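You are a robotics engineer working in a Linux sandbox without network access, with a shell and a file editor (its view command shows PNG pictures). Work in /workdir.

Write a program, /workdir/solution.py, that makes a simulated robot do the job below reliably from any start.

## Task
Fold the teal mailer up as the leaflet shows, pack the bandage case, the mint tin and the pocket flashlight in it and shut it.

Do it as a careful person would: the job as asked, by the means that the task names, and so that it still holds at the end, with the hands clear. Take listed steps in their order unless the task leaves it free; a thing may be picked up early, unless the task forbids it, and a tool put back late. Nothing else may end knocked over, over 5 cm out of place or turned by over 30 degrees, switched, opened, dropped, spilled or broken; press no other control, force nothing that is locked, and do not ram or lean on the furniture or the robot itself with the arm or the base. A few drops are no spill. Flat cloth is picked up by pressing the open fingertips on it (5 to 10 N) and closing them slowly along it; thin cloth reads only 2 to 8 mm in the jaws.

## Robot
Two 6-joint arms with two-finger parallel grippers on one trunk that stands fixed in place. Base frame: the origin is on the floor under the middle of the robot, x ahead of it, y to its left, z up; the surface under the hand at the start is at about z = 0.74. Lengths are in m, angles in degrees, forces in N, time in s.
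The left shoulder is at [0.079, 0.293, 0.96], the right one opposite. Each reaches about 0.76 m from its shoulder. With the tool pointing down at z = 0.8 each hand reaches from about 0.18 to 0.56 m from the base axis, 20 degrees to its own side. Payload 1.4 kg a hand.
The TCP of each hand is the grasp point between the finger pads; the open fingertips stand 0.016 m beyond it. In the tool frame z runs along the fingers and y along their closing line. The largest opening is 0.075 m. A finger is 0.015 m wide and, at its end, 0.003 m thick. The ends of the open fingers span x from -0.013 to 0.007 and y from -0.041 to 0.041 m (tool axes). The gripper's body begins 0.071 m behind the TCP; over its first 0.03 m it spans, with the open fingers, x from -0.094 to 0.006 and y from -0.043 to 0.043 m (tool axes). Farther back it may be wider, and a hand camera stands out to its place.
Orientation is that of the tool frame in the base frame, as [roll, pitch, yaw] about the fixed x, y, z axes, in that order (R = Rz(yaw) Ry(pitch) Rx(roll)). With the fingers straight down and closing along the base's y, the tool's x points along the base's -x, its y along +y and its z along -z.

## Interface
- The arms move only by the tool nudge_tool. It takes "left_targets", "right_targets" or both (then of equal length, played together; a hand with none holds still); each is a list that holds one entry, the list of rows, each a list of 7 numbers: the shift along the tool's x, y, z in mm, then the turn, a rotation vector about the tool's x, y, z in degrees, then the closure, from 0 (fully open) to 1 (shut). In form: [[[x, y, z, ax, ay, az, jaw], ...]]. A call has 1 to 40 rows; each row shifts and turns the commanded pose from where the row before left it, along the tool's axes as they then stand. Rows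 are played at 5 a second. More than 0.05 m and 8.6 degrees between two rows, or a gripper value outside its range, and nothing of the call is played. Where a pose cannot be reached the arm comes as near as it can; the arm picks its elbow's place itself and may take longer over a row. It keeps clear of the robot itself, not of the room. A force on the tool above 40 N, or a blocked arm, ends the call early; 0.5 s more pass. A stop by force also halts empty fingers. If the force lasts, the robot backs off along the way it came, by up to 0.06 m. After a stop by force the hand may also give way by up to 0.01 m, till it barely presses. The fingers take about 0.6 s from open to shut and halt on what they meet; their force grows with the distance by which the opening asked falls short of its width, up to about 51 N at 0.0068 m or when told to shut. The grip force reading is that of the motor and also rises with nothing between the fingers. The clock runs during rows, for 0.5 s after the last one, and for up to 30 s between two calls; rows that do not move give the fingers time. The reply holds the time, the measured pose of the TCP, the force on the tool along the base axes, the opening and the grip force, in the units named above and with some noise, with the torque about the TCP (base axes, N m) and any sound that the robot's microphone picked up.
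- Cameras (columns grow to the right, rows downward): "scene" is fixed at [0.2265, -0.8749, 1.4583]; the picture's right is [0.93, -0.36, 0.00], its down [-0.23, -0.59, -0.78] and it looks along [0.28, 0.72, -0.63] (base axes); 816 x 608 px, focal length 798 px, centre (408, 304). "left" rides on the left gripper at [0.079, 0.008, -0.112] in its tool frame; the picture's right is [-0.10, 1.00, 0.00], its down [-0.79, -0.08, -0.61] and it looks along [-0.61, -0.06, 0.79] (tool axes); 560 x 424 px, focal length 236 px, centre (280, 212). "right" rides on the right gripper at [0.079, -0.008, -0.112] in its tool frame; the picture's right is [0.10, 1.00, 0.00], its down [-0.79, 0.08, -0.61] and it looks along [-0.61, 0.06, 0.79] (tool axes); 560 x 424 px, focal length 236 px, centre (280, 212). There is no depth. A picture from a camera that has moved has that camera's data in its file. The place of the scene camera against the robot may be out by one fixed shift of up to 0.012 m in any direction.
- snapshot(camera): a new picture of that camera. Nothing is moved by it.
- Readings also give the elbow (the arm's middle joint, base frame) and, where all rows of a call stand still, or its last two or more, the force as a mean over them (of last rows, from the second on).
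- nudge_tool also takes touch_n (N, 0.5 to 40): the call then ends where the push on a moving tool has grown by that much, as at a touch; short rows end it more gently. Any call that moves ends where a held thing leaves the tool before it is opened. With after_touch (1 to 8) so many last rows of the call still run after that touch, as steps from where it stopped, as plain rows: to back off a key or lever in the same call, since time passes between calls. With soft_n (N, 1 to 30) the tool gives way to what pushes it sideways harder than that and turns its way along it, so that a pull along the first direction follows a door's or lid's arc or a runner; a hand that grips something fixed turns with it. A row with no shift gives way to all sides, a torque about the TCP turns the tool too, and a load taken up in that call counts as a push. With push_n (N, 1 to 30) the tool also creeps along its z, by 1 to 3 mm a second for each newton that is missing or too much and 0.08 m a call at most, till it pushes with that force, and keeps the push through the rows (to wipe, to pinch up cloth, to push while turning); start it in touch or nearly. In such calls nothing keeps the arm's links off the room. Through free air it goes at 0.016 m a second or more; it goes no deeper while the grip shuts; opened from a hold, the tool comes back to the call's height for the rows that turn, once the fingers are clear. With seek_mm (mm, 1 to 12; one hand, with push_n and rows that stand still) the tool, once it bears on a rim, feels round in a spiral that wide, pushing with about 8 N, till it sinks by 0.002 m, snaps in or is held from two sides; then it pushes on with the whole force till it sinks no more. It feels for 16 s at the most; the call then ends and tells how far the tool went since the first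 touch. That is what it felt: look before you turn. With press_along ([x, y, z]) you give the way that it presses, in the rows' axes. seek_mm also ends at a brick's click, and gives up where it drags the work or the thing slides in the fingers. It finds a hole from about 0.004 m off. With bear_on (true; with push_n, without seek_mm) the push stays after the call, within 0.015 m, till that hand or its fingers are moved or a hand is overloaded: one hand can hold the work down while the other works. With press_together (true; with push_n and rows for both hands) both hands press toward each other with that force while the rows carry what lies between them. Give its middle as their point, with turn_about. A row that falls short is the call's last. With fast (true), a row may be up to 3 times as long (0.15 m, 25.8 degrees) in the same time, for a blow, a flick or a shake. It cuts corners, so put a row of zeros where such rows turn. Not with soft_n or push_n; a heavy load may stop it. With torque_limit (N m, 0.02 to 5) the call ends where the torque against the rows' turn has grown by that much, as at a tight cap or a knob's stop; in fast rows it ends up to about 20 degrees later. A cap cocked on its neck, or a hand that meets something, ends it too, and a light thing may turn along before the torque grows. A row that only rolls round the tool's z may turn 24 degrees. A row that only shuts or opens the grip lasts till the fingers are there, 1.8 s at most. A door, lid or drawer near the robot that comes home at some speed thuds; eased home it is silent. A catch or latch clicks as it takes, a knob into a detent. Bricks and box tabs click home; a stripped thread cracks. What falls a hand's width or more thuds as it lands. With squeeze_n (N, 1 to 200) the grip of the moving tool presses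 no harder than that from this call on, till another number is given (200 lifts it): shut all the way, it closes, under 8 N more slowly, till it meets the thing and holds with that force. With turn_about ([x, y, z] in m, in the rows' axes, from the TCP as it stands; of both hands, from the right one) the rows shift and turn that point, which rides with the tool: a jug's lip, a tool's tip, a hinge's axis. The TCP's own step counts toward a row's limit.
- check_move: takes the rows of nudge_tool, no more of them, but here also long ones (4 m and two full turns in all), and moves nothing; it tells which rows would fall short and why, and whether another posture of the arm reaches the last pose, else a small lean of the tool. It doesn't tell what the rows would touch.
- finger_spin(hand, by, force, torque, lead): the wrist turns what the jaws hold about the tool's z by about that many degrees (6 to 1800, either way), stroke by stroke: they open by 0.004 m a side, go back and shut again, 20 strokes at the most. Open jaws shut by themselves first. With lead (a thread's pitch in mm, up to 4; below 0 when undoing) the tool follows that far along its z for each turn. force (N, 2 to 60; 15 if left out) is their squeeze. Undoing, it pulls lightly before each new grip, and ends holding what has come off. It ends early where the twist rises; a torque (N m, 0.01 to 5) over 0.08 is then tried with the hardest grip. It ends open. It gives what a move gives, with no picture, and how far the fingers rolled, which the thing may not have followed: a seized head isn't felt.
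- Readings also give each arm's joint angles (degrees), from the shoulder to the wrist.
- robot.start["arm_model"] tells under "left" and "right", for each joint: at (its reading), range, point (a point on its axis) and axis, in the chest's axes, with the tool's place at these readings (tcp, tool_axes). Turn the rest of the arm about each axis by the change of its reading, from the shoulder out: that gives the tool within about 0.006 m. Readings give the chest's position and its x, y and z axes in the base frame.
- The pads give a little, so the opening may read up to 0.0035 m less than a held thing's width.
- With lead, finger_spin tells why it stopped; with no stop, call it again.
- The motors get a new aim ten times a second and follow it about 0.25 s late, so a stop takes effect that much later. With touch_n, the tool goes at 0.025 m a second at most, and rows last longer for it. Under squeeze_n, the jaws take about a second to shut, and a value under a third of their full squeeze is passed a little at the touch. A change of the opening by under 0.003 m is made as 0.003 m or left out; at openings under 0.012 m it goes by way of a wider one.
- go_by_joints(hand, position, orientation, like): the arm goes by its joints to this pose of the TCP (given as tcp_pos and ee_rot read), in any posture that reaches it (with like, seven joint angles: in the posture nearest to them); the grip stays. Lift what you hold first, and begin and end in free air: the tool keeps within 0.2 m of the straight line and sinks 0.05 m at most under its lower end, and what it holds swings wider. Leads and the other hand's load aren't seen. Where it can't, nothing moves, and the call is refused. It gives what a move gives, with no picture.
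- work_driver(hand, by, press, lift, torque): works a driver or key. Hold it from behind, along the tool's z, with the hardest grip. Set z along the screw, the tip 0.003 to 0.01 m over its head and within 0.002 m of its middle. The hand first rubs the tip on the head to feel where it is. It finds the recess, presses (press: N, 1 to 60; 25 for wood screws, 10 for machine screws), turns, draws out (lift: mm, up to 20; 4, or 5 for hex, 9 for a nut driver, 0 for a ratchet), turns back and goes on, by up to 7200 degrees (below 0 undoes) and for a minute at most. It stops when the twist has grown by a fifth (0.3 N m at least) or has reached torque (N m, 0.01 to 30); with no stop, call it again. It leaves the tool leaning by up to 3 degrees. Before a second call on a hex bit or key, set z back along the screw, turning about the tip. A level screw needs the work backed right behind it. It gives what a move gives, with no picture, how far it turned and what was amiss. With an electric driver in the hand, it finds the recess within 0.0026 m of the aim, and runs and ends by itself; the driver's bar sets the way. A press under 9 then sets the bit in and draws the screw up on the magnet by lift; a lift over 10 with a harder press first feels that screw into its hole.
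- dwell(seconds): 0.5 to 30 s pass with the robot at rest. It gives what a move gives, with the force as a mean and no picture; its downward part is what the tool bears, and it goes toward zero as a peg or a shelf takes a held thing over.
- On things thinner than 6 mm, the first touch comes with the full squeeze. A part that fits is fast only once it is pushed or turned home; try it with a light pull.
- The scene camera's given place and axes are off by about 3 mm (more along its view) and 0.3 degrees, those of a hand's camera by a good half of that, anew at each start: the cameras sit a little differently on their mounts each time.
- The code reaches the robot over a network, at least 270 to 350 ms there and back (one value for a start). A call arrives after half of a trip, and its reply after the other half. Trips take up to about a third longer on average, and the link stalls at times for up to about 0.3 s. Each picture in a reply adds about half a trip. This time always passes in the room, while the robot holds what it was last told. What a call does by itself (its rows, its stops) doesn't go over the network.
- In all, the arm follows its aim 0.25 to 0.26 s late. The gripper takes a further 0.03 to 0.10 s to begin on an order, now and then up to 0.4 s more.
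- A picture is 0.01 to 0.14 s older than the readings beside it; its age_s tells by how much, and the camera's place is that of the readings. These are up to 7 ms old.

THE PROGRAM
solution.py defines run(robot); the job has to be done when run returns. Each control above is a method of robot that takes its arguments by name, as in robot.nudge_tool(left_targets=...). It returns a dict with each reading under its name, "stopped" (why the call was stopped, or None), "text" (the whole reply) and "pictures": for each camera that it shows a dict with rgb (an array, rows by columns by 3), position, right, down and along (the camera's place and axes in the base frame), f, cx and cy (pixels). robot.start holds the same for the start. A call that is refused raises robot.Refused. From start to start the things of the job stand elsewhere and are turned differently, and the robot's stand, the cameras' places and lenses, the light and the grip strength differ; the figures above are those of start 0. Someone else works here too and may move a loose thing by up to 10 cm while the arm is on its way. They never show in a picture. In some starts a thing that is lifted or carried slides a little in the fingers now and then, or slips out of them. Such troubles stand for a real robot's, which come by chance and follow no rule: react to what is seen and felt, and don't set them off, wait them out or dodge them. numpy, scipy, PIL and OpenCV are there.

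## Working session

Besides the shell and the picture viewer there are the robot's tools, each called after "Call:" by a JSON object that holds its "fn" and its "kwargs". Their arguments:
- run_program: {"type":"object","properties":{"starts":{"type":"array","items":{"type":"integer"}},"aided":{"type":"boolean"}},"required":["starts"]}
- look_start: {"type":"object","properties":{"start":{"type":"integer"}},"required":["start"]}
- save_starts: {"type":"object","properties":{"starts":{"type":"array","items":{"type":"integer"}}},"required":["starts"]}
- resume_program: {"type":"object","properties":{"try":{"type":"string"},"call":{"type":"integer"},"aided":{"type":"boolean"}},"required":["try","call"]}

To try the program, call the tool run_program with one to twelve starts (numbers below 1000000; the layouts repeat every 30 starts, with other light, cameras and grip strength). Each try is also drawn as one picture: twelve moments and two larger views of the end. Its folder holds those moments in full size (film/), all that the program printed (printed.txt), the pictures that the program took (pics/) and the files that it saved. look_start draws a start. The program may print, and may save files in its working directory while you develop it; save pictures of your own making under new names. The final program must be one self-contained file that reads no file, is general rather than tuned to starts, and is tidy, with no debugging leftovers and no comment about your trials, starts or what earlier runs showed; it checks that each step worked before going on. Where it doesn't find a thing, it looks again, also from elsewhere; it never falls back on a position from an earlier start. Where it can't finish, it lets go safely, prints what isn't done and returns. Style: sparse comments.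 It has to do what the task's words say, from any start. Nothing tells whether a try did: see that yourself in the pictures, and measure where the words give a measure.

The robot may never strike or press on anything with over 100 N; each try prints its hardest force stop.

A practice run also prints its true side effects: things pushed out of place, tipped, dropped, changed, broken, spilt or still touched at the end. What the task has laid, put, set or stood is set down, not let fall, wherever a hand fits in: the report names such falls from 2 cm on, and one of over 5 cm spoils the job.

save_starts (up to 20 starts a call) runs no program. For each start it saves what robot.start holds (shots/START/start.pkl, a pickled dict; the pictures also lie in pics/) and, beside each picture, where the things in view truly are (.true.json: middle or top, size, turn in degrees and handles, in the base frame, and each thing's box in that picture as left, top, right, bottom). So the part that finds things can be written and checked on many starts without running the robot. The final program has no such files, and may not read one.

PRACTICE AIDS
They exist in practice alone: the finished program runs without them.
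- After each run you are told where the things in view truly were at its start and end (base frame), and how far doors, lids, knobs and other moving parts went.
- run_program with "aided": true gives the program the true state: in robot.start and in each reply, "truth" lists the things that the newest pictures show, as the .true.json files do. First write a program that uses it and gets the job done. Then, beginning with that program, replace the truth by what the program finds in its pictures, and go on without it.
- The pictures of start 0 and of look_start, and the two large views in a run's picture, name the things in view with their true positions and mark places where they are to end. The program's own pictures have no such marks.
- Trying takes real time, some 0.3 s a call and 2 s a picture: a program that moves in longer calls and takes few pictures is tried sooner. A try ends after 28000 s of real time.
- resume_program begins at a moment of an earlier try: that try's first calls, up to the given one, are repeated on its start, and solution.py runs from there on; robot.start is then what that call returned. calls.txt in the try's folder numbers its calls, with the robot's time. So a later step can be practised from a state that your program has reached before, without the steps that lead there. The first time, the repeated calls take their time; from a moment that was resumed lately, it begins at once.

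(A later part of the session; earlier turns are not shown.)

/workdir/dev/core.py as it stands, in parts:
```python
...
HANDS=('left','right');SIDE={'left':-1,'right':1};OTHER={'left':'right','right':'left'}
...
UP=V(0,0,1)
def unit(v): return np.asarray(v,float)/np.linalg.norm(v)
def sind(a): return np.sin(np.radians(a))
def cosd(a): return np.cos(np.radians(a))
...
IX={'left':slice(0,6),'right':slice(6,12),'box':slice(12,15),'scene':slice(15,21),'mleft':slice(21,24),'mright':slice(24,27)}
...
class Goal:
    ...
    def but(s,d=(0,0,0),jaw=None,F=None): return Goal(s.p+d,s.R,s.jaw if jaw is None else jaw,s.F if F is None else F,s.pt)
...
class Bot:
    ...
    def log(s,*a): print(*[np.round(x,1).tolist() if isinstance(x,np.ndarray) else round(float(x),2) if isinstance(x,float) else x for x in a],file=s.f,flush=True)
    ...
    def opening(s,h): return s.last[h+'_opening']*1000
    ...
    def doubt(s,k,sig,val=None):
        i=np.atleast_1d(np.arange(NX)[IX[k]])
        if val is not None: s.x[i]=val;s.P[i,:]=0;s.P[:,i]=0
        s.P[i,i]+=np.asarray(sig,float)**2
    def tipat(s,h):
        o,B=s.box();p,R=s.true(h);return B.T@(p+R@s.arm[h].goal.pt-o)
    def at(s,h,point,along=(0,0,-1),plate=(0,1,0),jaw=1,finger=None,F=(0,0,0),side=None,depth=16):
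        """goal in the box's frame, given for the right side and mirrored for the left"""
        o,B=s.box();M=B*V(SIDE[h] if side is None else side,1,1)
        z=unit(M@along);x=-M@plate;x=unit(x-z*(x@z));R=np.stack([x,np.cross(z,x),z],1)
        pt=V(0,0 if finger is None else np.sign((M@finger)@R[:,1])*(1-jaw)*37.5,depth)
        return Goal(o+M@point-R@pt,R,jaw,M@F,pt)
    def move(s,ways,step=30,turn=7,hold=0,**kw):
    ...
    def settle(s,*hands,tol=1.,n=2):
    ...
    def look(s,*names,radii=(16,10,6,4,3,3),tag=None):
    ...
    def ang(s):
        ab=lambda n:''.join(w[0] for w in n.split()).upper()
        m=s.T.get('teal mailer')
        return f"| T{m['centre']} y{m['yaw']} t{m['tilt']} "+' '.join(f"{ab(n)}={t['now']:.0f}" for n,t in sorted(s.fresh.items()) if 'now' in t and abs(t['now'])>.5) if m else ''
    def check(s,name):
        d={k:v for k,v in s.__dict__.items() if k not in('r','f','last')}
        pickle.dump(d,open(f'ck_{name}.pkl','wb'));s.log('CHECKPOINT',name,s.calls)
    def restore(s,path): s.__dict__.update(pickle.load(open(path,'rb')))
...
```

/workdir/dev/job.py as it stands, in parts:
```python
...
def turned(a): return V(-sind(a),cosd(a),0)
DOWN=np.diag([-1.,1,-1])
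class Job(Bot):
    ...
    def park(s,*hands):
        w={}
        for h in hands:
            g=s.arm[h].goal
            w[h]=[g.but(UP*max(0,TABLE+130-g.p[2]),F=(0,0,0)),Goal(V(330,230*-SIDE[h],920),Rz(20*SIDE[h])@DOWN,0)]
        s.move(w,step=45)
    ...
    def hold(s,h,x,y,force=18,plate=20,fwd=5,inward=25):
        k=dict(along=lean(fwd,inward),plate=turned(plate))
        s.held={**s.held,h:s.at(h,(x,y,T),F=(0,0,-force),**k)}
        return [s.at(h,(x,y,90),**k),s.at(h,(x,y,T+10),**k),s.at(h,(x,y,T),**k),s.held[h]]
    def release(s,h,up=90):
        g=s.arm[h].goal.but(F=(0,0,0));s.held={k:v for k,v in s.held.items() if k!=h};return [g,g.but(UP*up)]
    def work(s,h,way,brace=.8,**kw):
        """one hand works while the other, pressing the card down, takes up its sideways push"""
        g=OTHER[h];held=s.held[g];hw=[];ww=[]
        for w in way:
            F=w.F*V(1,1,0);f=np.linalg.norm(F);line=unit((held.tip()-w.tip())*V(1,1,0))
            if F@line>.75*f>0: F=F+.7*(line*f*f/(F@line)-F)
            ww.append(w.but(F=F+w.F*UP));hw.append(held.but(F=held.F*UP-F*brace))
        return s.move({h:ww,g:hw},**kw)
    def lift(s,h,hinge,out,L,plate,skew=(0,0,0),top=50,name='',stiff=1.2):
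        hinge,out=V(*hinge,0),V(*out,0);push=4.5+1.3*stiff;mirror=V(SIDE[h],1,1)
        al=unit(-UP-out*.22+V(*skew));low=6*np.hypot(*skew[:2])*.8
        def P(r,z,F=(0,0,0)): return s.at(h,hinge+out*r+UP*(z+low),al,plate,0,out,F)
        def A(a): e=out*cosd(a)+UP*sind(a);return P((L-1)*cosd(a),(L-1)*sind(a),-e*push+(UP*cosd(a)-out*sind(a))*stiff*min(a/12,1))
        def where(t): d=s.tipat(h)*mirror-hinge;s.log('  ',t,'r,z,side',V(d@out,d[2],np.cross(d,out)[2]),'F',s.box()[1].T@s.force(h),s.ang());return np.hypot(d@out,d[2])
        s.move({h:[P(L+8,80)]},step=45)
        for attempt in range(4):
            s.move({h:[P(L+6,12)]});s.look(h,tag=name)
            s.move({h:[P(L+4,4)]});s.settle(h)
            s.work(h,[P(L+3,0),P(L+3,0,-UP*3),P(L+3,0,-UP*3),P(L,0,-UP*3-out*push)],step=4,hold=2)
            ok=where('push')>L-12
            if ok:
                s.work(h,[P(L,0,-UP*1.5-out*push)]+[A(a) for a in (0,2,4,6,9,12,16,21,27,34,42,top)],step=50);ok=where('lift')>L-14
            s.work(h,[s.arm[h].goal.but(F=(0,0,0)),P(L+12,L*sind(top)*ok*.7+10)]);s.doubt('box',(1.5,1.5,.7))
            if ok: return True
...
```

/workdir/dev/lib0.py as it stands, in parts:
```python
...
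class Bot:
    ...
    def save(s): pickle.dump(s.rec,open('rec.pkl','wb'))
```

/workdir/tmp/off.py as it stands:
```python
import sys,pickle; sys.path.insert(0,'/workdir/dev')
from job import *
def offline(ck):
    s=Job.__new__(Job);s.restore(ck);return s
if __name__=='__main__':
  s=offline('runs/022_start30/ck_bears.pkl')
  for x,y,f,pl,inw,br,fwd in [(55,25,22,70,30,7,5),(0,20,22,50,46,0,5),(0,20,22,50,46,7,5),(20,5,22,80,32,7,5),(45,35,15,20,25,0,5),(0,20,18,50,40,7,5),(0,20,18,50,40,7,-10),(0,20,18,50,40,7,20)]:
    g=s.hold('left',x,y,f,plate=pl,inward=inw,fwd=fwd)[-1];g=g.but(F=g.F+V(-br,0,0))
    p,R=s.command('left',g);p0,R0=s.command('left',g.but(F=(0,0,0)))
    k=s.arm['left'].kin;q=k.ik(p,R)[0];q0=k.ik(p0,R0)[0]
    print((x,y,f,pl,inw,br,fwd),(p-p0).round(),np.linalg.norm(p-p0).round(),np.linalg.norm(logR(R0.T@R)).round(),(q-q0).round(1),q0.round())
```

Call:
{"fn": "resume_program", "kwargs": {"try": "022_start30", "call": 6, "aided": true}}

```text
start 30: the program ran to its end; ended at 100 s after 43 calls; force stops 0; side effects: none; picture: runs/026_start30/film.png
truly, at the start (base frame, m): teal mailer middle [0.404, -0.029, 0.741], turned -96.0 degrees; bandage case middle [0.353, 0.296, 0.748], turned 60.0 degrees; teal mailer inside top [0.408, -0.029, 0.743], turned -96.0 degrees; mint tin middle [0.558, 0.266, 0.748], turned 144.0 degrees; pocket flashlight middle [0.424, -0.342, 0.748], turned -22.0 degrees; teal mailer left front ear middle [0.323, 0.108, 0.741], turned to -0.0 degrees (shut 90.0, open 0.0); teal mailer right front ear middle [0.295, -0.145, 0.741], turned to -0.0 degrees (shut 90.0, open 0.0); teal mailer front wall middle [0.308, -0.018, 0.741], turned to 0.0 degrees (shut 90.0, open 0.0); teal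 mailer right outer wall middle [0.389, -0.167, 0.741], turned to 0.0 degrees (shut 90.0, open 0.0); teal mailer left outer wall middle [0.42, 0.109, 0.741], turned to 0.0 degrees (shut 90.0, open 0.0); teal mailer left wall top middle [0.424, 0.148, 0.741], turned to 0.0 degrees (shut 90.0, open 0.0); teal mailer right wall top middle [0.385, -0.206, 0.741], turned to 0.0 degrees (shut 90.0, open 0.0); teal mailer left inner wall middle [0.428, 0.186, 0.741], turned to 0.0 degrees (shut 90.0, open 0.0); teal mailer right inner wall middle [0.38, -0.244, 0.741], turned to 0.0 degrees (shut 90.0, open 0.0); teal mailer right back ear middle [0.485, -0.166, 0.741], turned to 0.0 degrees (shut 90.0, open 0.0); teal mailer back wall middle [0.501, -0.04, 0.741], turned to -0.0 degrees (shut 90.0, open 0.0)
truly, at the end (base frame, m): teal mailer middle [0.412, -0.011, 0.742], turned -93.0 degrees; bandage case middle [0.353, 0.296, 0.748], turned 60.0 degrees; mint tin middle [0.558, 0.266, 0.748], turned 144.0 degrees; pocket flashlight middle [0.424, -0.342, 0.748], turned -22.0 degrees; teal mailer right front ear middle [0.323, -0.129, 0.774], turned to -35.9 degrees (shut 90.0, open 0.0); teal mailer left front ear middle [0.338, 0.116, 0.774], turned to -35.9 degrees (shut 90.0, open 0.0); teal mailer right inner wall middle [0.399, -0.227, 0.742], turned to -0.0 degrees (shut 90.0, open 0.0); teal mailer right wall top middle [0.401, -0.189, 0.742], turned to 0.0 degrees (shut 90.0, open 0.0); teal mailer left inner wall middle [0.424, 0.204, 0.742], turned to -0.0 degrees (shut 90.0, open 0.0); teal mailer right outer wall middle [0.403, -0.15, 0.742], turned to 0.0 degrees (shut 90.0, open 0.0); teal mailer left wall top middle [0.422, 0.166, 0.742], turned to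 0.1 degrees (shut 90.0, open 0.0); teal mailer left outer wall middle [0.42, 0.127, 0.742], turned to 0.1 degrees (shut 90.0, open 0.0); teal mailer right back ear middle [0.501, -0.114, 0.769], turned to 94.5 degrees (shut 90.0, open 0.0); teal mailer front wall middle [0.347, -0.007, 0.777], turned to 84.1 degrees (shut 90.0, open 0.0); teal mailer left back ear middle [0.515, 0.11, 0.746], turned to 9.7 degrees (shut 90.0, open 0.0); teal mailer back wall middle [0.509, -0.017, 0.742], turned to -0.0 degrees (shut 90.0, open 0.0)
truly, parts that move: teal mailer left front ear turns from 90 (shut) to 0 (open) degrees: -0 at the start, -69.5 to -0 on the way, -35.9 at the end; teal mailer right front ear turns from 90 (shut) to 0 (open) degrees: -0 at the start, -69.5 to -0 on the way, -35.9 at the end; teal mailer front wall turns from 90 (shut) to 0 (open) degrees: 0 at the start, 0 to 159.8 on the way, 84.1 at the end; teal mailer right outer wall turns from 90 (shut) to 0 (open) degrees: 0 at the start, 0 to 0 on the way, 0 at the end; teal mailer left outer wall turns from 90 (shut) to 0 (open) degrees: 0 at the start, 0 to 0.1 on the way, 0.1 at the end; teal mailer left wall top turns from 90 (shut) to 0 (open) degrees: 0 at the start, 0 to 0.1 on the way, 0.1 at the end; teal mailer right wall top turns from 90 (shut) to 0 (open) degrees: 0 at the start, 0 to 0 on the way, 0 at the end; teal mailer left inner wall turns from 90 (shut) to 0 (open) degrees: 0 at the start, 0 to 0 on the way, -0 at the end
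```

```bash
cd /workdir; d=$(ls -d runs/*|tail -1); cat $d/log.txt | cut -c1-200
```

```text
look front [(89, 160)] med 0.19 box [420.3, -6.0, -92.0] 
   front r,z [65.7, -2.7] | T[0.411, -0.006, 0.741] y-92.0 t0 
   front r,z [38.5, 51.8] | T[0.411, -0.006, 0.741] y-92.0 t0 FW=52
   front r,z [-39.3, 39.5] | T[0.411, -0.006, 0.741] y-92.0 t0 FW=135 LFE=-1 RFE=-1
   front r,z [-49.4, 17.5] | T[0.411, -0.006, 0.741] y-92.0 t0 FW=160 LFE=-70 RFE=-70
   front r,z [26.6, 95.3] | T[0.411, -0.006, 0.741] y-92.0 t0 FW=84 LFE=-36 RFE=-36
look bearR [(127, 178)] med 0.24 box [418.6, -6.4, -92.1] front=90
   bearR r,z [55.8, -1.3] | T[0.411, -0.006, 0.741] y-92.0 t0 FW=84 LFE=-36
   bearR r,z [38.9, 41.3] | T[0.411, -0.006, 0.741] y-92.0 t0 FW=84 LFE=-36 RBE=46
   bearR r,z [-34.2, 30.5] | T[0.411, -0.006, 0.741] y-92.0 t0 FW=84 LFE=-36 RBE=142
   bearR r,z [-41.2, 7.3] | T[0.411, -0.006, 0.741] y-92.0 t0 FW=84 LFE=-36 RBE=172
   bearR r,z [25.9, 80.9] | T[0.411, -0.006, 0.741] y-92.0 t0 FW=84 LFE=-36 RBE=95
look bearL [(126, 176)] med 0.23 box [420.0, -8.1, -92.2] front=90 bearR=91
   bearL r,z [56.8, 0.1] | T[0.411, -0.006, 0.741] y-92.0 t0 FW=84 RBE=95 RFE=-36
   bearL r,z [42.8, 38.5] | T[0.411, -0.006, 0.741] y-92.0 t0 FW=84 LBE=41 RBE=95 RFE=-36
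   bearL r,z [35.7, 39.8] | T[0.412, -0.008, 0.741] y-93.0 t0 FW=84 LBE=43 RBE=95 RFE=-36
   bearL r,z [-2.7, 3.1] | T[0.412, -0.012, 0.741] y-93.0 t0 FW=84 RBE=94 RFE=-36
   bearL r,z [25.7, 78.6] | T[0.412, -0.012, 0.741] y-93.0 t0 FW=84 LBE=10 RBE=94 RFE=-36
look end [(218, 369), (222, 374), (244, 377)] med 0.26 box [419.5, -10.9, -93.2] front=92 bearR=91 bearL=92
| T[0.412, -0.011, 0.742] y-93.0 t0 FW=84 LBE=10 LFE=-36 RBE=94 RFE=-36
CHECKPOINT front 49
```

```bash
cd /workdir; cat tmp/sheet.py; ls runs/026_start30/film; tail -16 runs/026_start30/calls.txt
```

```text
import sys,glob,os
from PIL import Image,ImageDraw
# usage: sheet.py [run] cols scale crop(x0,y0,x1,y1 or -) names...
a=sys.argv[1:]
d=sorted(glob.glob('/workdir/runs/*'))[-1]
if a[0].startswith('r'): d=glob.glob('/workdir/runs/%03d_*'%int(a.pop(0)[1:]))[0]
cols=int(a[0]);sc=float(a[1]);crop=None if a[2]=='-' else tuple(map(int,a[2].split(',')))
fs=[]
for n in a[3:]: fs+=sorted(glob.glob(f'{d}/pics/*{n}*.png')) or sorted(glob.glob(f'{d}/{n}*.png'))
ims=[]
for f in fs:
    im=Image.open(f).convert('RGB')
    if crop: im=im.crop(crop)
    im=im.resize((int(im.width*sc),int(im.height*sc)),Image.LANCZOS); ImageDraw.Draw(im).text((3,3),os.path.basename(f),fill=(255,255,0)); ims.append(im)
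w=max(i.width for i in ims);h=max(i.height for i in ims)
W=Image.new('RGB',(w*cols,h*((len(ims)+cols-1)//cols)))
for k,i in enumerate(ims): W.paste(i,(k%cols*w,k//cols*h))
W.save('/workdir/tmp/a.png')
00_0s.png
01_6s.png
02_19s.png
03_28s.png
04_43s.png
05_48s.png
06_61s.png
07_66s.png
08_78s.png
09_86s.png
10_98s.png
11_100s.png
34 73.4 s nudge_tool
35 74.9 s nudge_tool
36 75.3 s snapshot
37 76.6 s nudge_tool
38 77.7 s nudge_tool
39 78.8 s nudge_tool
40 81.3 s nudge_tool
41 85.6 s nudge_tool
42 87.8 s nudge_tool
43 90.2 s nudge_tool
44 93.2 s nudge_tool
45 95.5 s nudge_tool
46 97.7 s nudge_tool
47 98.1 s snapshot
48 98.6 s snapshot
49 99.2 s snapshot
```

View /workdir/runs/026_start30/film.png

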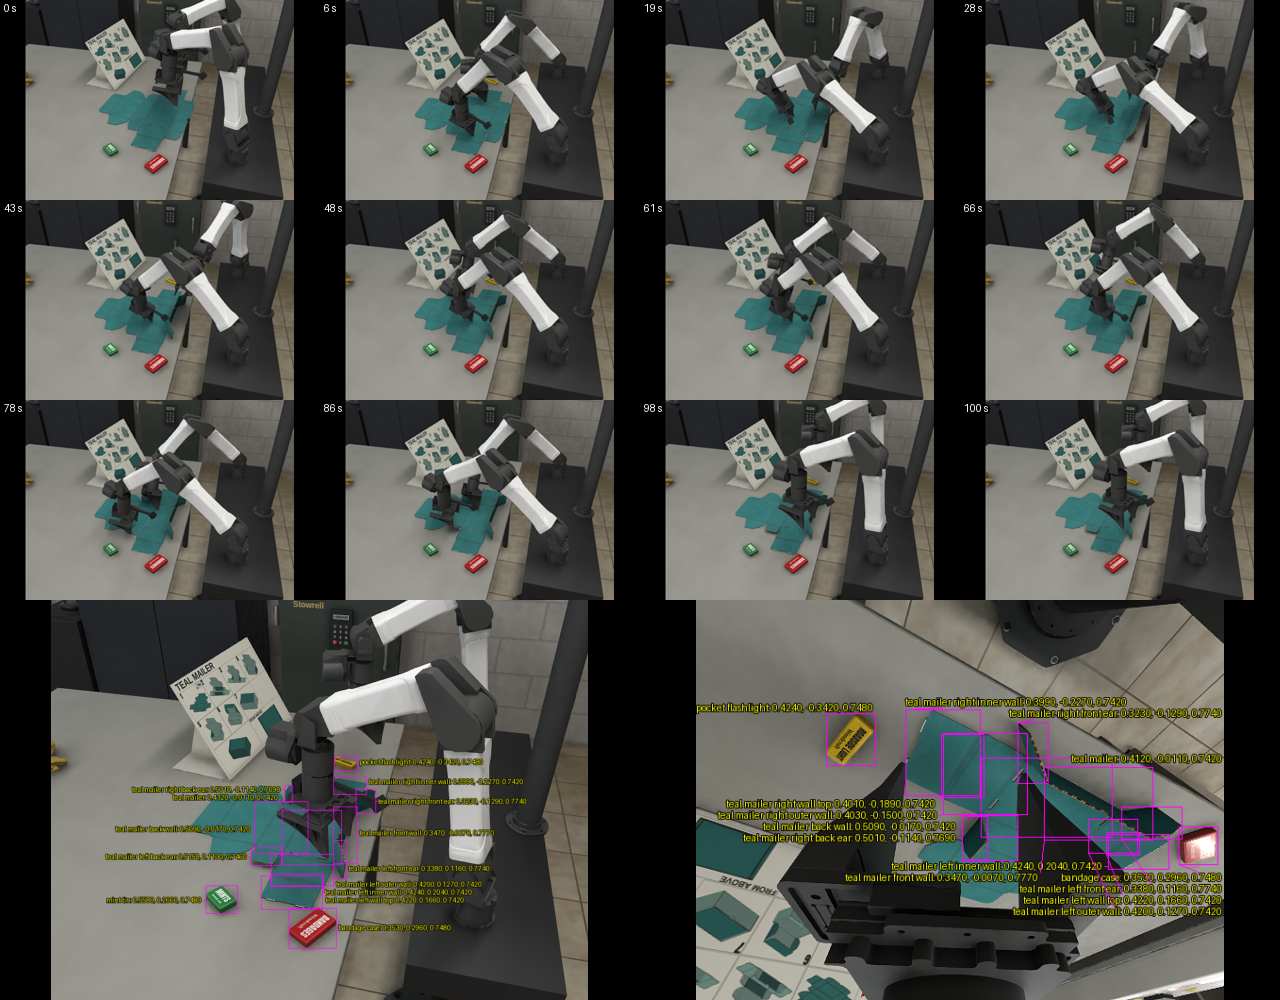

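```bash
cd /workdir; python -c "
from PIL import Image
a=[Image.open('runs/026_start30/film/'+f) for f in('08_78s.png','09_86s.png')];print(a[0].size)
w,h=a[0].size;W=Image.new('RGB',(1200,500))
for i,m in enumerate(a): W.paste(m.crop((int(w*.2),int(h*.25),int(w*.7),int(h*.8))).resize((600,500),Image.LANCZOS),(600*i,0))
W.save('tmp/a.png')"
```

```text
(640, 400)
```

View /workdir/tmp/a.png

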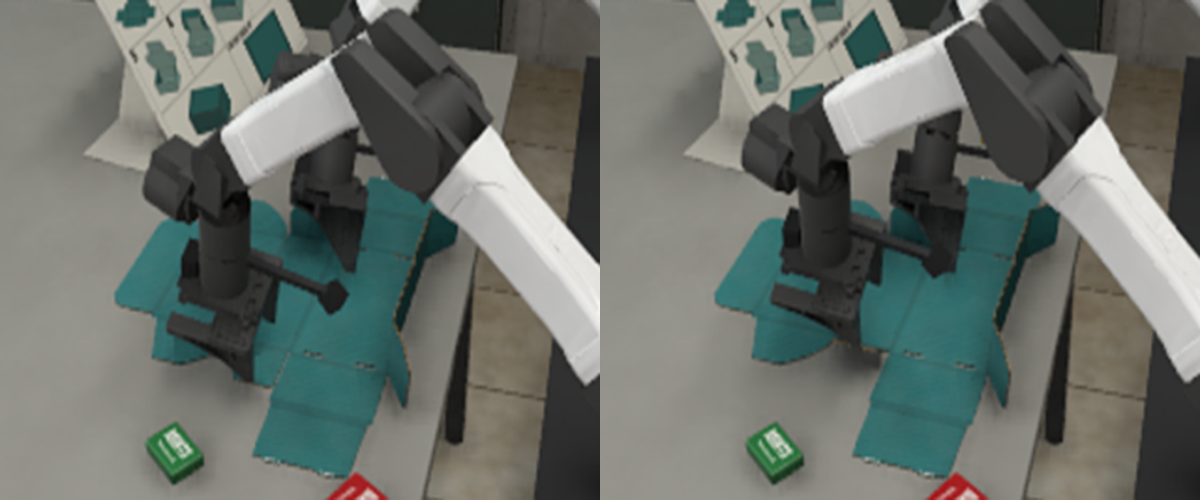

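```bash
cd /workdir
python - <<'E'
t=open('dev/job.py').read()
a=t.index("    def lift(s,h")
t=t[:a]+'''    def flap(s,h,hinge,out,plate,skew):
        """finger poses in the plane square to a crease, and a reading of where the finger is in it"""
        hinge,out=V(*hinge,0),V(*out,0)
        def P(r,z,F=(0,0),t=.22,jaw=0,u=0): return s.at(h,hinge+out*r+UP*z,unit(-UP-out*t+V(*skew)),turned(plate+u),jaw,out,out*F[0]+UP*F[1])
        def where(t=''):
            d=s.tipat(h)*V(SIDE[h],1,1)-hinge;r,a=np.hypot(d@out,d[2]),np.degrees(np.arctan2(d[2],d@out));s.log('  ',t,'r,a',V(r,a),s.ang());return r,a
        return P,where
    def lift(s,h,hinge,out,L,plate,skew=(0,0,0),stiff=1.2,name='',top=65):
        P,where=s.flap(h,hinge,out,plate,skew);push=4.5+1.3*stiff
        def A(a): return P(*(ray(a)*(L-2)-V(0,1)),-ray(a)*push*np.interp(a,(15,50),(1,.45))+ray(a+90)*(stiff+.5)*min(a/12,1))
        s.move({h:[P(L+8,80)]},step=45)
        for attempt in range(4):
            s.move({h:[P(L+6,12)]});s.look(h,tag=name)
            s.move({h:[P(L+4,4)]});s.settle(h)
            s.work(h,[P(L+3,0),P(L+3,0,(0,-5)),P(L+3,0,(0,-5)),P(L,0,(-push,-5))],step=4,hold=2)
            r,a=where('push')
            if r>L-14:
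                s.work(h,[P(L,0,(-push,-2))]+[A(a) for a in (0,2,4,6,9,12,16,21,27,34,42,50,58,66,74,82,90) if a<=top+1],step=50,hold=1);r,a=where('lift')
            ok=r>L-14 and a>top/2
            s.work(h,[s.arm[h].goal.but(F=(0,0,0)),P(L+12,L*.6 if ok else 12)]);s.doubt('box',(1.5,1.5,.7))
            if ok: return True
    def sweep(s,h,hinge,out,L,plate,skew=(0,0,0),stiff=1.2,top=180,swing=0):
        P,where=s.flap(h,hinge,out,plate,skew);r=L-19
        def E(u): return P((L-14)*(1-u),6+(r-6)*u,V(.1*u-1.6,(1-u)*.7*(u>0))*stiff,.45,.45)
        def A(a,f=1): return P(*(ray(a)*r+V(0,(a-90)/90*2*T)),ray(a+90)*f*stiff*(1.1+a/250),.45-.3*(a-90)/90,.45,swing*min(1,(a-90)/45))
        s.move({h:[P(L+10,L*.6,t=.45,jaw=.45),P(L+8,6,t=.45,jaw=.45)]})
        steps=np.linspace(90,top,6)[1:]
        s.work(h,[E(u) for u in (0,.25,.5,.75,1)]+[A(a) for a in steps]+[A(180,1+2.2/stiff)]*(top==180),step=15,hold=2);where('flat')
        s.work(h,[A(a,(a-90)/120) for a in steps[-2::-1]]+[P(*ray(top*.5)*r,t=.45,jaw=.45),P(r*cosd(top*.5)+20,L+25,t=.45,jaw=.45)],step=25);s.doubt('box',(1.5,1.5,.7));where('free')
    def front(s):
        s.move({'left':s.hold('left',0,37,20,plate=55,inward=36,fwd=-12)})
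        k=('right',(35,-61.5),(0,-1),70.5,90,(-.3,0,0),3.5)
        s.lift(*k,name='front');s.sweep(*k,top=145,swing=25);s.doubt('front',6,76)
        s.move({'left':s.release('left')})
    def back_ear(s,h):
        g=OTHER[h];n='bear'+h[0].upper()
        s.move({g:s.hold(g,45,35,15)})
        k=(h,(99.8,92),(1,0),58.2,0,(0,.15,0))
        s.lift(*k,name=n);s.sweep(*k);s.doubt(n,5,92)
        s.move({g:s.release(g)})
    def front_ear(s,h):
        g=OTHER[h];n='fear'+h[0].upper()
        s.move({g:s.hold(g,30,10,15,plate=20,inward=25)})
        a=s.x[IX['front']];up,inn=V(0,-cosd(a),sind(a)),V(0,sind(a),cosd(a));X=V(1,0,0)
        def P(b,rho=35,v=47,f=0,jaw=0,gap=0):
            return s.at(h,V(99.8,-61.5,T/2)+up*v+(X*cosd(b)+inn*sind(b))*rho+inn*gap,unit(-up-X*.5),(-1,0,0),jaw,(0,1,0),(inn*cosd(b)-X*sind(b))*f)
        s.move({h:[P(-35,40,130),P(-35,40,90)]},step=45);s.look(h,tag=n)
        s.work(h,[P(-35,40)]+[P(b,f=2.5,gap=np.interp(b,(0,60,120,180),(-5,0,0,8))) for b in range(0,166,15)],step=15,hold=1);s.log('  swept',s.tipat(h),s.ang())
        s.work(h,[P(180,f=1,gap=7,jaw=.9)],hold=4);s.log('  pinched',s.tipat(h),s.opening(h),s.last[h+'_gripper_force'],s.ang())
        s.work(h,[P(150,jaw=.3,gap=8)]+[P(b,jaw=0,gap=6) for b in (120,90,60)]+[P(60,40,130)],step=25);s.doubt(n,5,92);s.doubt('front',3);s.log('  free',s.ang())
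        s.move({g:s.release(g)})
'''
t=t.replace("DOWN=np.diag","def ray(a): return V(cosd(a),sind(a))\nDOWN=np.diag").replace("def work(s,h,way,brace=.8,","def work(s,h,way,brace=.5,")
open('dev/job.py','w').write(t)
E
cat > solution.py <<'E'
import sys; sys.path.insert(0,'/workdir/dev')
from job import *
def run(robot):
    s=Job(robot);s.restore('/workdir/runs/022_start30/ck_placed.pkl')
    s.front();s.check('front');s.front_ear('right');s.front_ear('left');s.check('fears');s.back_ear('right');s.back_ear('left');s.park(*HANDS);s.look('scene',*HANDS,tag='end');s.log(s.ang());s.check('ears')
E
```

```text
(no output)
```

Call:
{"fn": "resume_program", "kwargs": {"try": "022_start30", "call": 6, "aided": true}}

```text
start 30: the program ran to its end; ended at 142 s after 60 calls; force stops 0; side effects: none; picture: runs/027_start30/film.png
truly, at the start (base frame, m): teal mailer middle [0.404, -0.029, 0.741], turned -96.0 degrees; bandage case middle [0.353, 0.296, 0.748], turned 60.0 degrees; teal mailer inside top [0.408, -0.029, 0.743], turned -96.0 degrees; mint tin middle [0.558, 0.266, 0.748], turned 144.0 degrees; pocket flashlight middle [0.424, -0.342, 0.748], turned -22.0 degrees; teal mailer left front ear middle [0.323, 0.108, 0.741], turned to -0.0 degrees (shut 90.0, open 0.0); teal mailer right front ear middle [0.295, -0.145, 0.741], turned to -0.0 degrees (shut 90.0, open 0.0); teal mailer front wall middle [0.308, -0.018, 0.741], turned to 0.0 degrees (shut 90.0, open 0.0); teal mailer right outer wall middle [0.389, -0.167, 0.741], turned to 0.0 degrees (shut 90.0, open 0.0); teal mailer left outer wall middle [0.42, 0.109, 0.741], turned to 0.0 degrees (shut 90.0, open 0.0); teal mailer left wall top middle [0.424, 0.148,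 0.741], turned to 0.0 degrees (shut 90.0, open 0.0); teal mailer right wall top middle [0.385, -0.206, 0.741], turned to 0.0 degrees (shut 90.0, open 0.0); teal mailer left inner wall middle [0.428, 0.186, 0.741], turned to 0.0 degrees (shut 90.0, open 0.0); teal mailer right inner wall middle [0.38, -0.244, 0.741], turned to 0.0 degrees (shut 90.0, open 0.0); teal mailer right back ear middle [0.485, -0.166, 0.741], turned to 0.0 degrees (shut 90.0, open 0.0); teal mailer back wall middle [0.501, -0.04, 0.741], turned to -0.0 degrees (shut 90.0, open 0.0)
truly, at the end (base frame, m): teal mailer middle [0.415, -0.006, 0.741], turned -92.0 degrees; bandage case middle [0.353, 0.296, 0.748], turned 60.0 degrees; mint tin middle [0.558, 0.266, 0.748], turned 144.0 degrees; pocket flashlight middle [0.424, -0.342, 0.748], turned -22.0 degrees; teal mailer right front ear middle [0.337, -0.131, 0.774], turned to 1.1 degrees (shut 90.0, open 0.0); teal mailer left front ear middle [0.348, 0.124, 0.774], turned to 1.1 degrees (shut 90.0, open 0.0); teal mailer right inner wall middle [0.406, -0.222, 0.742], turned to -0.0 degrees (shut 90.0, open 0.0); teal mailer right wall top middle [0.408, -0.184, 0.742], turned to 0.7 degrees (shut 90.0, open 0.0); teal mailer left inner wall middle [0.424, 0.21, 0.742], turned to -0.0 degrees (shut 90.0, open 0.0); teal mailer left wall top middle [0.422, 0.171, 0.742], turned to 0.4 degrees (shut 90.0, open 0.0); teal mailer right outer wall middle [0.409, -0.145, 0.742], turned to 0.0 degrees (shut 90.0, open 0.0); teal mailer left outer wall middle [0.421, 0.133, 0.742], turned to 0.0 degrees (shut 90.0, open 0.0); teal mailer right back ear middle [0.507, -0.108, 0.769], turned to 94.2 degrees (shut 90.0, open 0.0); teal mailer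 front wall middle [0.342, -0.003, 0.775], turned to 70.8 degrees (shut 90.0, open 0.0); teal mailer left back ear middle [0.515, 0.087, 0.769], turned to 94.5 degrees (shut 90.0, open 0.0); teal mailer back wall middle [0.512, -0.01, 0.741], turned to -0.0 degrees (shut 90.0, open 0.0)
truly, parts that move: teal mailer left front ear turns from 90 (shut) to 0 (open) degrees: -0 at the start, -1.9 to 1.1 on the way, 1.1 at the end; teal mailer right front ear turns from 90 (shut) to 0 (open) degrees: -0 at the start, -1.9 to 1.1 on the way, 1.1 at the end; teal mailer front wall turns from 90 (shut) to 0 (open) degrees: 0 at the start, 0 to 135.4 on the way, 70.8 at the end; teal mailer right outer wall turns from 90 (shut) to 0 (open) degrees: 0 at the start, 0 to 0.1 on the way, 0 at the end; teal mailer left outer wall turns from 90 (shut) to 0 (open) degrees: 0 at the start, 0 to 0.2 on the way, 0 at the end; teal mailer left wall top turns from 90 (shut) to 0 (open) degrees: 0 at the start, 0 to 0.4 on the way, 0.4 at the end; teal mailer right wall top turns from 90 (shut) to 0 (open) degrees: 0 at the start, 0 to 0.7 on the way, 0.7 at the end; teal mailer left inner wall turns from 90 (shut) to 0 (open) degrees: 0 at the start, 0 to 0 on the way, -0 at the end
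```

```bash
cd /workdir; d=$(ls -d runs/*|tail -1); cat $d/log.txt | cut -c1-200
```

```text
look front [(89, 163)] med 0.16 box [420.5, -6.2, -92.0] 
   push r,a [65.1, -3.9] | T[0.411, -0.006, 0.741] y-92.0 t0 
   lift r,a [64.6, 65.5] | T[0.411, -0.006, 0.741] y-92.0 t0 FW=63
   flat r,a [41.8, 136.7] | T[0.412, -0.006, 0.741] y-92.0 t0 FW=135 LFE=-2 RFE=-2
   free r,a [99.9, 68.7] | T[0.412, -0.006, 0.741] y-92.0 t0 FW=71 LFE=-1 RFE=-1
CHECKPOINT front 20
look fearR [(128, 219)] med 0.2 box [420.5, -5.5, -92.4] front=70
  swept [69.8, -76.9, 39.9] | T[0.412, -0.006, 0.741] y-92.0 t0 FW=82 LFE=-1 RWT=1
  pinched [67.9, -78.3, 43.4] 7.0 0.0 | T[0.412, -0.006, 0.741] y-92.0 t0 FW=77 LFE=-1 RWT=1
  free | T[0.413, -0.006, 0.741] y-91.0 t0 FW=71 LFE=-1 RFE=1 RWT=1
look fearL [(134, 200)] med 0.2 box [420.5, -4.3, -92.1] front=67 fearR=92
  swept [-69.0, -82.5, 37.0] | T[0.413, -0.006, 0.741] y-91.0 t0 FW=75 LFE=1 RFE=1 RWT=1
  pinched [-66.6, -80.8, 41.3] 7.3 0.1 | T[0.413, -0.006, 0.741] y-91.0 t0 FW=74 LFE=1 RFE=1 RWT=1
  free | T[0.415, -0.006, 0.741] y-92.0 t0 FW=71 LFE=1 RFE=1 RWT=1
CHECKPOINT fears 34
look bearR [(127, 177)] med 0.24 box [420.3, -4.4, -92.1] front=67 fearR=92 fearL=92
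   push r,a [55.4, -1.4] | T[0.415, -0.006, 0.741] y-92.0 t0 FW=71 LFE=1 RWT=1
   lift r,a [57.1, 67.6] | T[0.415, -0.006, 0.741] y-92.0 t0 FW=71 LFE=1 RBE=68 RWT=1
   flat r,a [38.2, 171.1] | T[0.415, -0.006, 0.741] y-92.0 t0 FW=71 LFE=1 RBE=172 RWT=1
   free r,a [82.3, 75.7] | T[0.415, -0.006, 0.741] y-92.0 t0 FW=71 LFE=1 RBE=94 RWT=1
look bearL [(128, 176)] med 0.23 box [422.2, -6.0, -93.2] front=67 fearR=92 bearR=91 fearL=92
   push r,a [56.1, 0.2] | T[0.415, -0.006, 0.741] y-92.0 t0 FW=71 RBE=94 RFE=1 RWT=1
   lift r,a [58.4, 56.4] | T[0.415, -0.006, 0.741] y-92.0 t0 FW=71 LBE=56 RBE=94 RFE=1 RWT=1
   flat r,a [39.3, 168.2] | T[0.415, -0.006, 0.741] y-92.0 t0 FW=71 LBE=172 RBE=94 RFE=1 RWT=1
   free r,a [81.8, 76.6] | T[0.415, -0.006, 0.741] y-92.0 t0 FW=71 LBE=95 RBE=94 RFE=1 RWT=1
look end [(234, 364), (179, 366), (235, 379)] med 0.23 box [423.4, -4.7, -92.3] front=71 fearR=92 bearR=91 fearL=92 bearL=92
| T[0.415, -0.006, 0.741] y-92.0 t0 FW=71 LBE=94 LFE=1 RBE=94 RFE=1 RWT=1
CHECKPOINT ears 66
```

```bash
cd /workdir; python - <<'E'
t=open('dev/job.py').read()
a=t.index("    def front_ear(s,h")
t=t[:a]+'''    def front_ear(s,h):
        g=OTHER[h];n='fear'+h[0].upper()
        s.move({g:s.hold(g,45,10,12,plate=20,inward=28)})
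        def P(b,v=50,jaw=1):
            a=s.x[IX['front']];up,inn=V(0,-cosd(a),sind(a)),V(0,sind(a),cosd(a));e=V(1,0,0)*cosd(b)+inn*sind(b)
            return s.at(h,V(99.8,-61.5,T/2)+up*v+e*37,-up,e if b>10 else V(1,0,0)*cosd(10)+inn*sind(10),jaw)
        s.move({h:[P(0,130,.55),P(0,90,.55)]},step=45);s.look(h,tag=n)
        s.move({h:[P(0,85,.55),P(0,50,.55),P(0)]},hold=2);s.log('  pinched',s.tipat(h),s.opening(h),s.last[h+'_gripper_force'],s.ang())
        s.move({h:[P(b) for b in range(8,177,8)]},turn=8.2,hold=1);s.log('  swept',s.tipat(h),s.opening(h),s.ang())
        s.move({h:[P(b) for b in range(160,87,-8)]+[P(88,jaw=.7),P(88,110,.7)]},turn=8.2);s.doubt(n,5,90);s.doubt('front',3);s.log('  free',s.ang())
        s.move({g:s.release(g)})
'''
open('dev/job.py','w').write(t)
E
cat > solution.py <<'E'
import sys; sys.path.insert(0,'/workdir/dev')
from job import *
def run(robot):
    s=Job(robot);s.restore('/workdir/runs/027_start30/ck_front.pkl')
    s.front_ear('right');s.front_ear('left');s.check('fears');s.back_ear('right');s.back_ear('left');s.park(*HANDS);s.look('scene',*HANDS,tag='end');s.log(s.ang());s.check('ears')
E
```

```text
(no output)
```

Call:
{"fn": "resume_program", "kwargs": {"try": "027_start30", "call": 20, "aided": true}}

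```text
start 30: the program ran to its end; ended at 148 s after 44 calls; force stops 0; side effects: none; picture: runs/028_start30/film.png
truly, at the start (base frame, m): teal mailer middle [0.404, -0.029, 0.741], turned -96.0 degrees; bandage case middle [0.353, 0.296, 0.748], turned 60.0 degrees; teal mailer inside top [0.408, -0.029, 0.743], turned -96.0 degrees; mint tin middle [0.558, 0.266, 0.748], turned 144.0 degrees; pocket flashlight middle [0.424, -0.342, 0.748], turned -22.0 degrees; teal mailer left front ear middle [0.323, 0.108, 0.741], turned to -0.0 degrees (shut 90.0, open 0.0); teal mailer right front ear middle [0.295, -0.145, 0.741], turned to -0.0 degrees (shut 90.0, open 0.0); teal mailer front wall middle [0.308, -0.018, 0.741], turned to 0.0 degrees (shut 90.0, open 0.0); teal mailer right outer wall middle [0.389, -0.167, 0.741], turned to 0.0 degrees (shut 90.0, open 0.0); teal mailer left outer wall middle [0.42, 0.109, 0.741], turned to 0.0 degrees (shut 90.0, open 0.0); teal mailer left wall top middle [0.424, 0.148, 0.741], turned to 0.0 degrees (shut 90.0, open 0.0); teal mailer right wall top middle [0.385, -0.206, 0.741], turned to 0.0 degrees (shut 90.0, open 0.0); teal mailer left inner wall middle [0.428, 0.186, 0.741], turned to 0.0 degrees (shut 90.0, open 0.0); teal mailer right inner wall middle [0.38, -0.244, 0.741], turned to 0.0 degrees (shut 90.0, open 0.0); teal mailer right back ear middle [0.485, -0.166, 0.741], turned to 0.0 degrees (shut 90.0, open 0.0); teal mailer back wall middle [0.501, -0.04, 0.741], turned to -0.0 degrees (shut 90.0, open 0.0)
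truly, at the end (base frame, m): teal mailer middle [0.415, -0.006, 0.742], turned -92.0 degrees; bandage case middle [0.353, 0.296, 0.748], turned 60.0 degrees; mint tin middle [0.558, 0.266, 0.748], turned 144.0 degrees; pocket flashlight middle [0.424, -0.342, 0.748], turned -22.0 degrees; teal mailer right front ear middle [0.365, -0.105, 0.783], turned to 89.2 degrees (shut 90.0, open 0.0); teal mailer left front ear middle [0.373, 0.096, 0.783], turned to 87.9 degrees (shut 90.0, open 0.0); teal mailer right inner wall middle [0.407, -0.222, 0.742], turned to -0.0 degrees (shut 90.0, open 0.0); teal mailer right wall top middle [0.409, -0.184, 0.742], turned to 0.0 degrees (shut 90.0, open 0.0); teal mailer left inner wall middle [0.424, 0.21, 0.742], turned to -0.0 degrees (shut 90.0, open 0.0); teal mailer left wall top middle [0.422, 0.172, 0.742], turned to 0.1 degrees (shut 90.0, open 0.0); teal mailer right outer wall middle [0.41, -0.145, 0.742], turned to 0.0 degrees (shut 90.0, open 0.0); teal mailer left outer wall middle [0.421, 0.133, 0.742], turned to 0.0 degrees (shut 90.0, open 0.0); teal mailer front wall middle [0.343, -0.003, 0.775], turned to 71.2 degrees (shut 90.0, open 0.0); teal mailer right back ear middle [0.507, -0.107, 0.769], turned to 94.5 degrees (shut 90.0, open 0.0); teal mailer left back ear middle [0.515, 0.088, 0.769], turned to 94.7 degrees (shut 90.0, open 0.0); teal mailer back wall middle [0.513, -0.01, 0.741], turned to -0.0 degrees (shut 90.0, open 0.0)
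truly, parts that move: teal mailer left front ear turns from 90 (shut) to 0 (open) degrees: -0 at the start, -1.9 to 164.9 on the way, 87.9 at the end; teal mailer right front ear turns from 90 (shut) to 0 (open) degrees: -0 at the start, -1.9 to 164.8 on the way, 89.2 at the end; teal mailer front wall turns from 90 (shut) to 0 (open) degrees: 0 at the start, 0 to 135.4 on the way, 71.2 at the end; teal mailer right outer wall turns from 90 (shut) to 0 (open) degrees: 0 at the start, 0 to 0 on the way, 0 at the end; teal mailer left outer wall turns from 90 (shut) to 0 (open) degrees: 0 at the start, 0 to 0 on the way, 0 at the end; teal mailer left wall top turns from 90 (shut) to 0 (open) degrees: 0 at the start, 0 to 0.1 on the way, 0.1 at the end; teal mailer right wall top turns from 90 (shut) to 0 (open) degrees: 0 at the start, 0 to 0 on the way, 0 at the end; teal mailer left inner wall turns from 90 (shut) to 0 (open) degrees: 0 at the start, 0 to 0 on the way, -0 at the end
```

```bash
cd /workdir; d=$(ls -d runs/*|tail -1); cat $d/log.txt | cut -c1-200
```

```text
look fearR [(106, 140)] med 0.17 box [421.3, -5.6, -91.8] front=75
  pinched [137.2, -70.9, 49.7] 1.9 51.5 | T[0.411, -0.006, 0.741] y-92.0 t0 FW=74 LFE=-1 RFE=10
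  swept [65.1, -61.2, 52.5] 2.4 | T[0.415, -0.005, 0.742] y-89.0 t0 FW=72 LFE=-1 RFE=165
  free | T[0.414, -0.005, 0.741] y-89.0 t0 FW=71 LFE=-1 RFE=89
look fearL [(106, 144)] med 0.25 box [421.0, -5.0, -90.8] front=75 fearR=90
  pinched [-136.6, -71.7, 49.4] 2.2 51.3 | T[0.413, -0.005, 0.741] y-89.0 t0 FW=73 LFE=10 RFE=89
  swept [-63.9, -59.6, 54.2] 2.4 | T[0.416, -0.006, 0.742] y-93.0 t0 FW=71 LFE=165 RFE=89
  free | T[0.415, -0.006, 0.741] y-92.0 t0 FW=71 LFE=88 RFE=89
CHECKPOINT fears 34
look bearR [(131, 181)] med 0.22 box [419.8, -5.5, -91.1] front=75 fearR=90 fearL=90
   push r,a [55.9, -1.4] | T[0.415, -0.006, 0.741] y-92.0 t0 FW=71 LFE=88
   lift r,a [57.4, 64.2] | T[0.416, -0.006, 0.741] y-92.0 t0 FW=71 LFE=88 RBE=65 RFE=89
   flat r,a [35.4, 170.2] | T[0.416, -0.006, 0.741] y-92.0 t0 FW=71 LFE=88 RBE=172 RFE=89
   free r,a [82.2, 73.9] | T[0.416, -0.006, 0.741] y-92.0 t0 FW=71 LFE=88 RBE=94 RFE=89
look bearL [(126, 176)] med 0.24 box [422.0, -7.0, -93.2] front=75 fearR=90 bearR=91 fearL=90
   push r,a [56.9, -0.2] | T[0.416, -0.006, 0.741] y-92.0 t0 FW=71 RBE=94 RFE=89
   lift r,a [58.2, 59.4] | T[0.415, -0.006, 0.741] y-92.0 t0 FW=71 LBE=60 LFE=88 RBE=94 RFE=89
   flat r,a [37.9, 168.1] | T[0.415, -0.006, 0.741] y-92.0 t0 FW=71 LBE=172 LFE=88 RBE=94 RFE=89
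   free r,a [80.0, 75.1] | T[0.415, -0.006, 0.741] y-92.0 t0 FW=71 LBE=95 LFE=88 RBE=94 RFE=89
look end [(246, 393), (174, 347), (257, 372)] med 0.23 box [424.6, -5.6, -92.0] front=73 fearR=90 bearR=91 fearL=90 bearL=92
| T[0.415, -0.006, 0.742] y-92.0 t0 FW=71 LBE=95 LFE=88 RBE=94 RFE=89
CHECKPOINT ears 64
```

```bash
cd /workdir
cat >> dev/job.py <<'E'
    def roll(s,h):
        g=OTHER[h];n=h[0].upper()
        s.move({g:s.hold(g,10,5,15)})
        k=(h,(177,0),(1,0),74,0,(0,.15,0),1.9)
        s.lift(*k,name='inner'+n);s.sweep(*k);s.doubt('top'+n,30,55);s.doubt('inner'+n,30,35)
        s.lift(h,(103.2,0),(1,0),77,0,(0,.15,0),1.9,name='outer'+n,top=82);s.doubt('outer'+n,8,35)
        s.log('rolled',s.ang())
        s.move({g:s.release(g)})
E
cat > solution.py <<'E'
import sys; sys.path.insert(0,'/workdir/dev')
from job import *
def run(robot):
    s=Job(robot);s.restore('/workdir/runs/028_start30/ck_ears.pkl')
    s.roll('right');s.park(*HANDS);s.look('scene',*HANDS,tag='end');s.log(s.ang());s.check('rolled')
E
```

```text
(no output)
```

Call:
{"fn": "resume_program", "kwargs": {"try": "028_start30", "call": 64, "aided": true}}

```text
start 30: the program ran to its end; ended at 200 s after 27 calls; force stops 0; side effects: none; picture: runs/029_start30/film.png
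truly, at the start (base frame, m): teal mailer middle [0.404, -0.029, 0.741], turned -96.0 degrees; bandage case middle [0.353, 0.296, 0.748], turned 60.0 degrees; teal mailer inside top [0.408, -0.029, 0.743], turned -96.0 degrees; mint tin middle [0.558, 0.266, 0.748], turned 144.0 degrees; pocket flashlight middle [0.424, -0.342, 0.748], turned -22.0 degrees; teal mailer left front ear middle [0.323, 0.108, 0.741], turned to -0.0 degrees (shut 90.0, open 0.0); teal mailer right front ear middle [0.295, -0.145, 0.741], turned to -0.0 degrees (shut 90.0, open 0.0); teal mailer front wall middle [0.308, -0.018, 0.741], turned to 0.0 degrees (shut 90.0, open 0.0); teal mailer right outer wall middle [0.389, -0.167, 0.741], turned to 0.0 degrees (shut 90.0, open 0.0); teal mailer left outer wall middle [0.42, 0.109, 0.741], turned to 0.0 degrees (shut 90.0, open 0.0); teal mailer left wall top middle [0.424, 0.148, 0.741], turned to 0.0 degrees (shut 90.0, open 0.0); teal mailer right wall top middle [0.385, -0.206, 0.741], turned to 0.0 degrees (shut 90.0, open 0.0); teal mailer left inner wall middle [0.428, 0.186, 0.741], turned to 0.0 degrees (shut 90.0, open 0.0); teal mailer right inner wall middle [0.38, -0.244, 0.741], turned to 0.0 degrees (shut 90.0, open 0.0); teal mailer right back ear middle [0.485, -0.166, 0.741], turned to 0.0 degrees (shut 90.0, open 0.0); teal mailer back wall middle [0.501, -0.04, 0.741], turned to -0.0 degrees (shut 90.0, open 0.0)
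truly, at the end (base frame, m): teal mailer middle [0.415, -0.006, 0.742], turned -92.0 degrees; bandage case middle [0.353, 0.296, 0.748], turned 60.0 degrees; mint tin middle [0.558, 0.266, 0.748], turned 144.0 degrees; pocket flashlight middle [0.424, -0.342, 0.748], turned -22.0 degrees; teal mailer right inner wall middle [0.41, -0.149, 0.815], turned to 14.0 degrees (shut 90.0, open 0.0); teal mailer right wall top middle [0.41, -0.169, 0.782], turned to 76.8 degrees (shut 90.0, open 0.0); teal mailer right front ear middle [0.361, -0.105, 0.784], turned to 89.2 degrees (shut 90.0, open 0.0); teal mailer left front ear middle [0.368, 0.097, 0.784], turned to 87.9 degrees (shut 90.0, open 0.0); teal mailer right outer wall middle [0.411, -0.14, 0.76], turned to 31.8 degrees (shut 90.0, open 0.0); teal mailer left inner wall middle [0.423, 0.21, 0.742], turned to -0.0 degrees (shut 90.0, open 0.0); teal mailer left wall top middle [0.422, 0.172, 0.742], turned to 0.0 degrees (shut 90.0, open 0.0); teal mailer left outer wall middle [0.421, 0.133, 0.742], turned to 0.0 degrees (shut 90.0, open 0.0); teal mailer front wall middle [0.339, -0.003, 0.773], turned to 65.1 degrees (shut 90.0, open 0.0); teal mailer right back ear middle [0.508, -0.107, 0.769], turned to 94.4 degrees (shut 90.0, open 0.0); teal mailer left back ear middle [0.515, 0.088, 0.769], turned to 94.7 degrees (shut 90.0, open 0.0); teal mailer back wall middle [0.513, -0.01, 0.741], turned to -0.0 degrees (shut 90.0, open 0.0)
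truly, parts that move: teal mailer left front ear turns from 90 (shut) to 0 (open) degrees: -0 at the start, -1.3 to 164.9 on the way, 87.9 at the end; teal mailer right front ear turns from 90 (shut) to 0 (open) degrees: -0 at the start, -1.3 to 164.8 on the way, 89.2 at the end; teal mailer front wall turns from 90 (shut) to 0 (open) degrees: 0 at the start, 0 to 73.8 on the way, 65.1 at the end; teal mailer right outer wall turns from 90 (shut) to 0 (open) degrees: 0 at the start, 0 to 86.5 on the way, 31.8 at the end; teal mailer left outer wall turns from 90 (shut) to 0 (open) degrees: 0 at the start, 0 to 0 on the way, 0 at the end; teal mailer left wall top turns from 90 (shut) to 0 (open) degrees: 0 at the start, 0 to 0.1 on the way, 0 at the end; teal mailer right wall top turns from 90 (shut) to 0 (open) degrees: 0 at the start, 0 to 153.9 on the way, 76.8 at the end; teal mailer left inner wall turns from 90 (shut) to 0 (open) degrees: 0 at the start, 0 to 0 on the way, -0 at the end
```

```bash
cd /workdir; d=$(ls -d runs/*|tail -1); cat $d/log.txt | cut -c1-200
```

```text
look innerR [(120, 211)] med 0.27 box [424.3, -5.3, -92.1] front=73 fearR=90 bearR=91 fearL=90 bearL=88
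   push r,a [72.7, -0.8] | T[0.415, -0.006, 0.741] y-92.0 t0 FW=71 LBE=95 LFE=88 RBE=94 RFE=89
   lift r,a [73.9, 63.5] | T[0.415, -0.006, 0.741] y-92.0 t0 FW=71 LBE=95 LFE=88 RBE=94 RFE=89 RIW=35 RWT=30
   flat r,a [45.9, 174.7] | T[0.415, -0.006, 0.741] y-92.0 t0 FW=71 LBE=95 LFE=88 RBE=94 RFE=106 RIW=26 RWT=154
   free r,a [100.6, 78.2] | T[0.415, -0.006, 0.741] y-92.0 t0 FW=66 LBE=95 LFE=88 RBE=94 RFE=89 RIW=15 ROW=3 RWT=84
look outerR [(108, 220)] med 0.27 box [424.4, -4.6, -92.2] front=73 fearR=90 bearR=91 topR=83 innerR=19 fearL=90 bearL=88
   push r,a [71.0, -1.6] | T[0.416, -0.006, 0.741] y-92.0 t0 FW=66 LBE=95 LFE=88 RBE=94 RFE=92 RIW=15 ROW=3 RWT=84
   lift r,a [68.2, 85.0] | T[0.416, -0.006, 0.741] y-92.0 t0 FW=65 LBE=95 LFE=88 RBE=94 RFE=90 RIW=12 ROW=86 RWT=56
rolled | T[0.416, -0.006, 0.741] y-92.0 t0 FW=65 LBE=95 LFE=88 RBE=94 RFE=89 RIW=14 ROW=32 RWT=77
look end [(226, 386), (169, 360), (168, 320)] med 0.39 box [423.8, -5.6, -92.1] front=73 fearR=90 bearR=91 outerR=30 topR=86 innerR=15 fearL=90 bearL=89
| T[0.415, -0.006, 0.742] y-92.0 t0 FW=65 LBE=95 LFE=88 RBE=94 RFE=89 RIW=14 ROW=32 RWT=77
CHECKPOINT rolled 91
```

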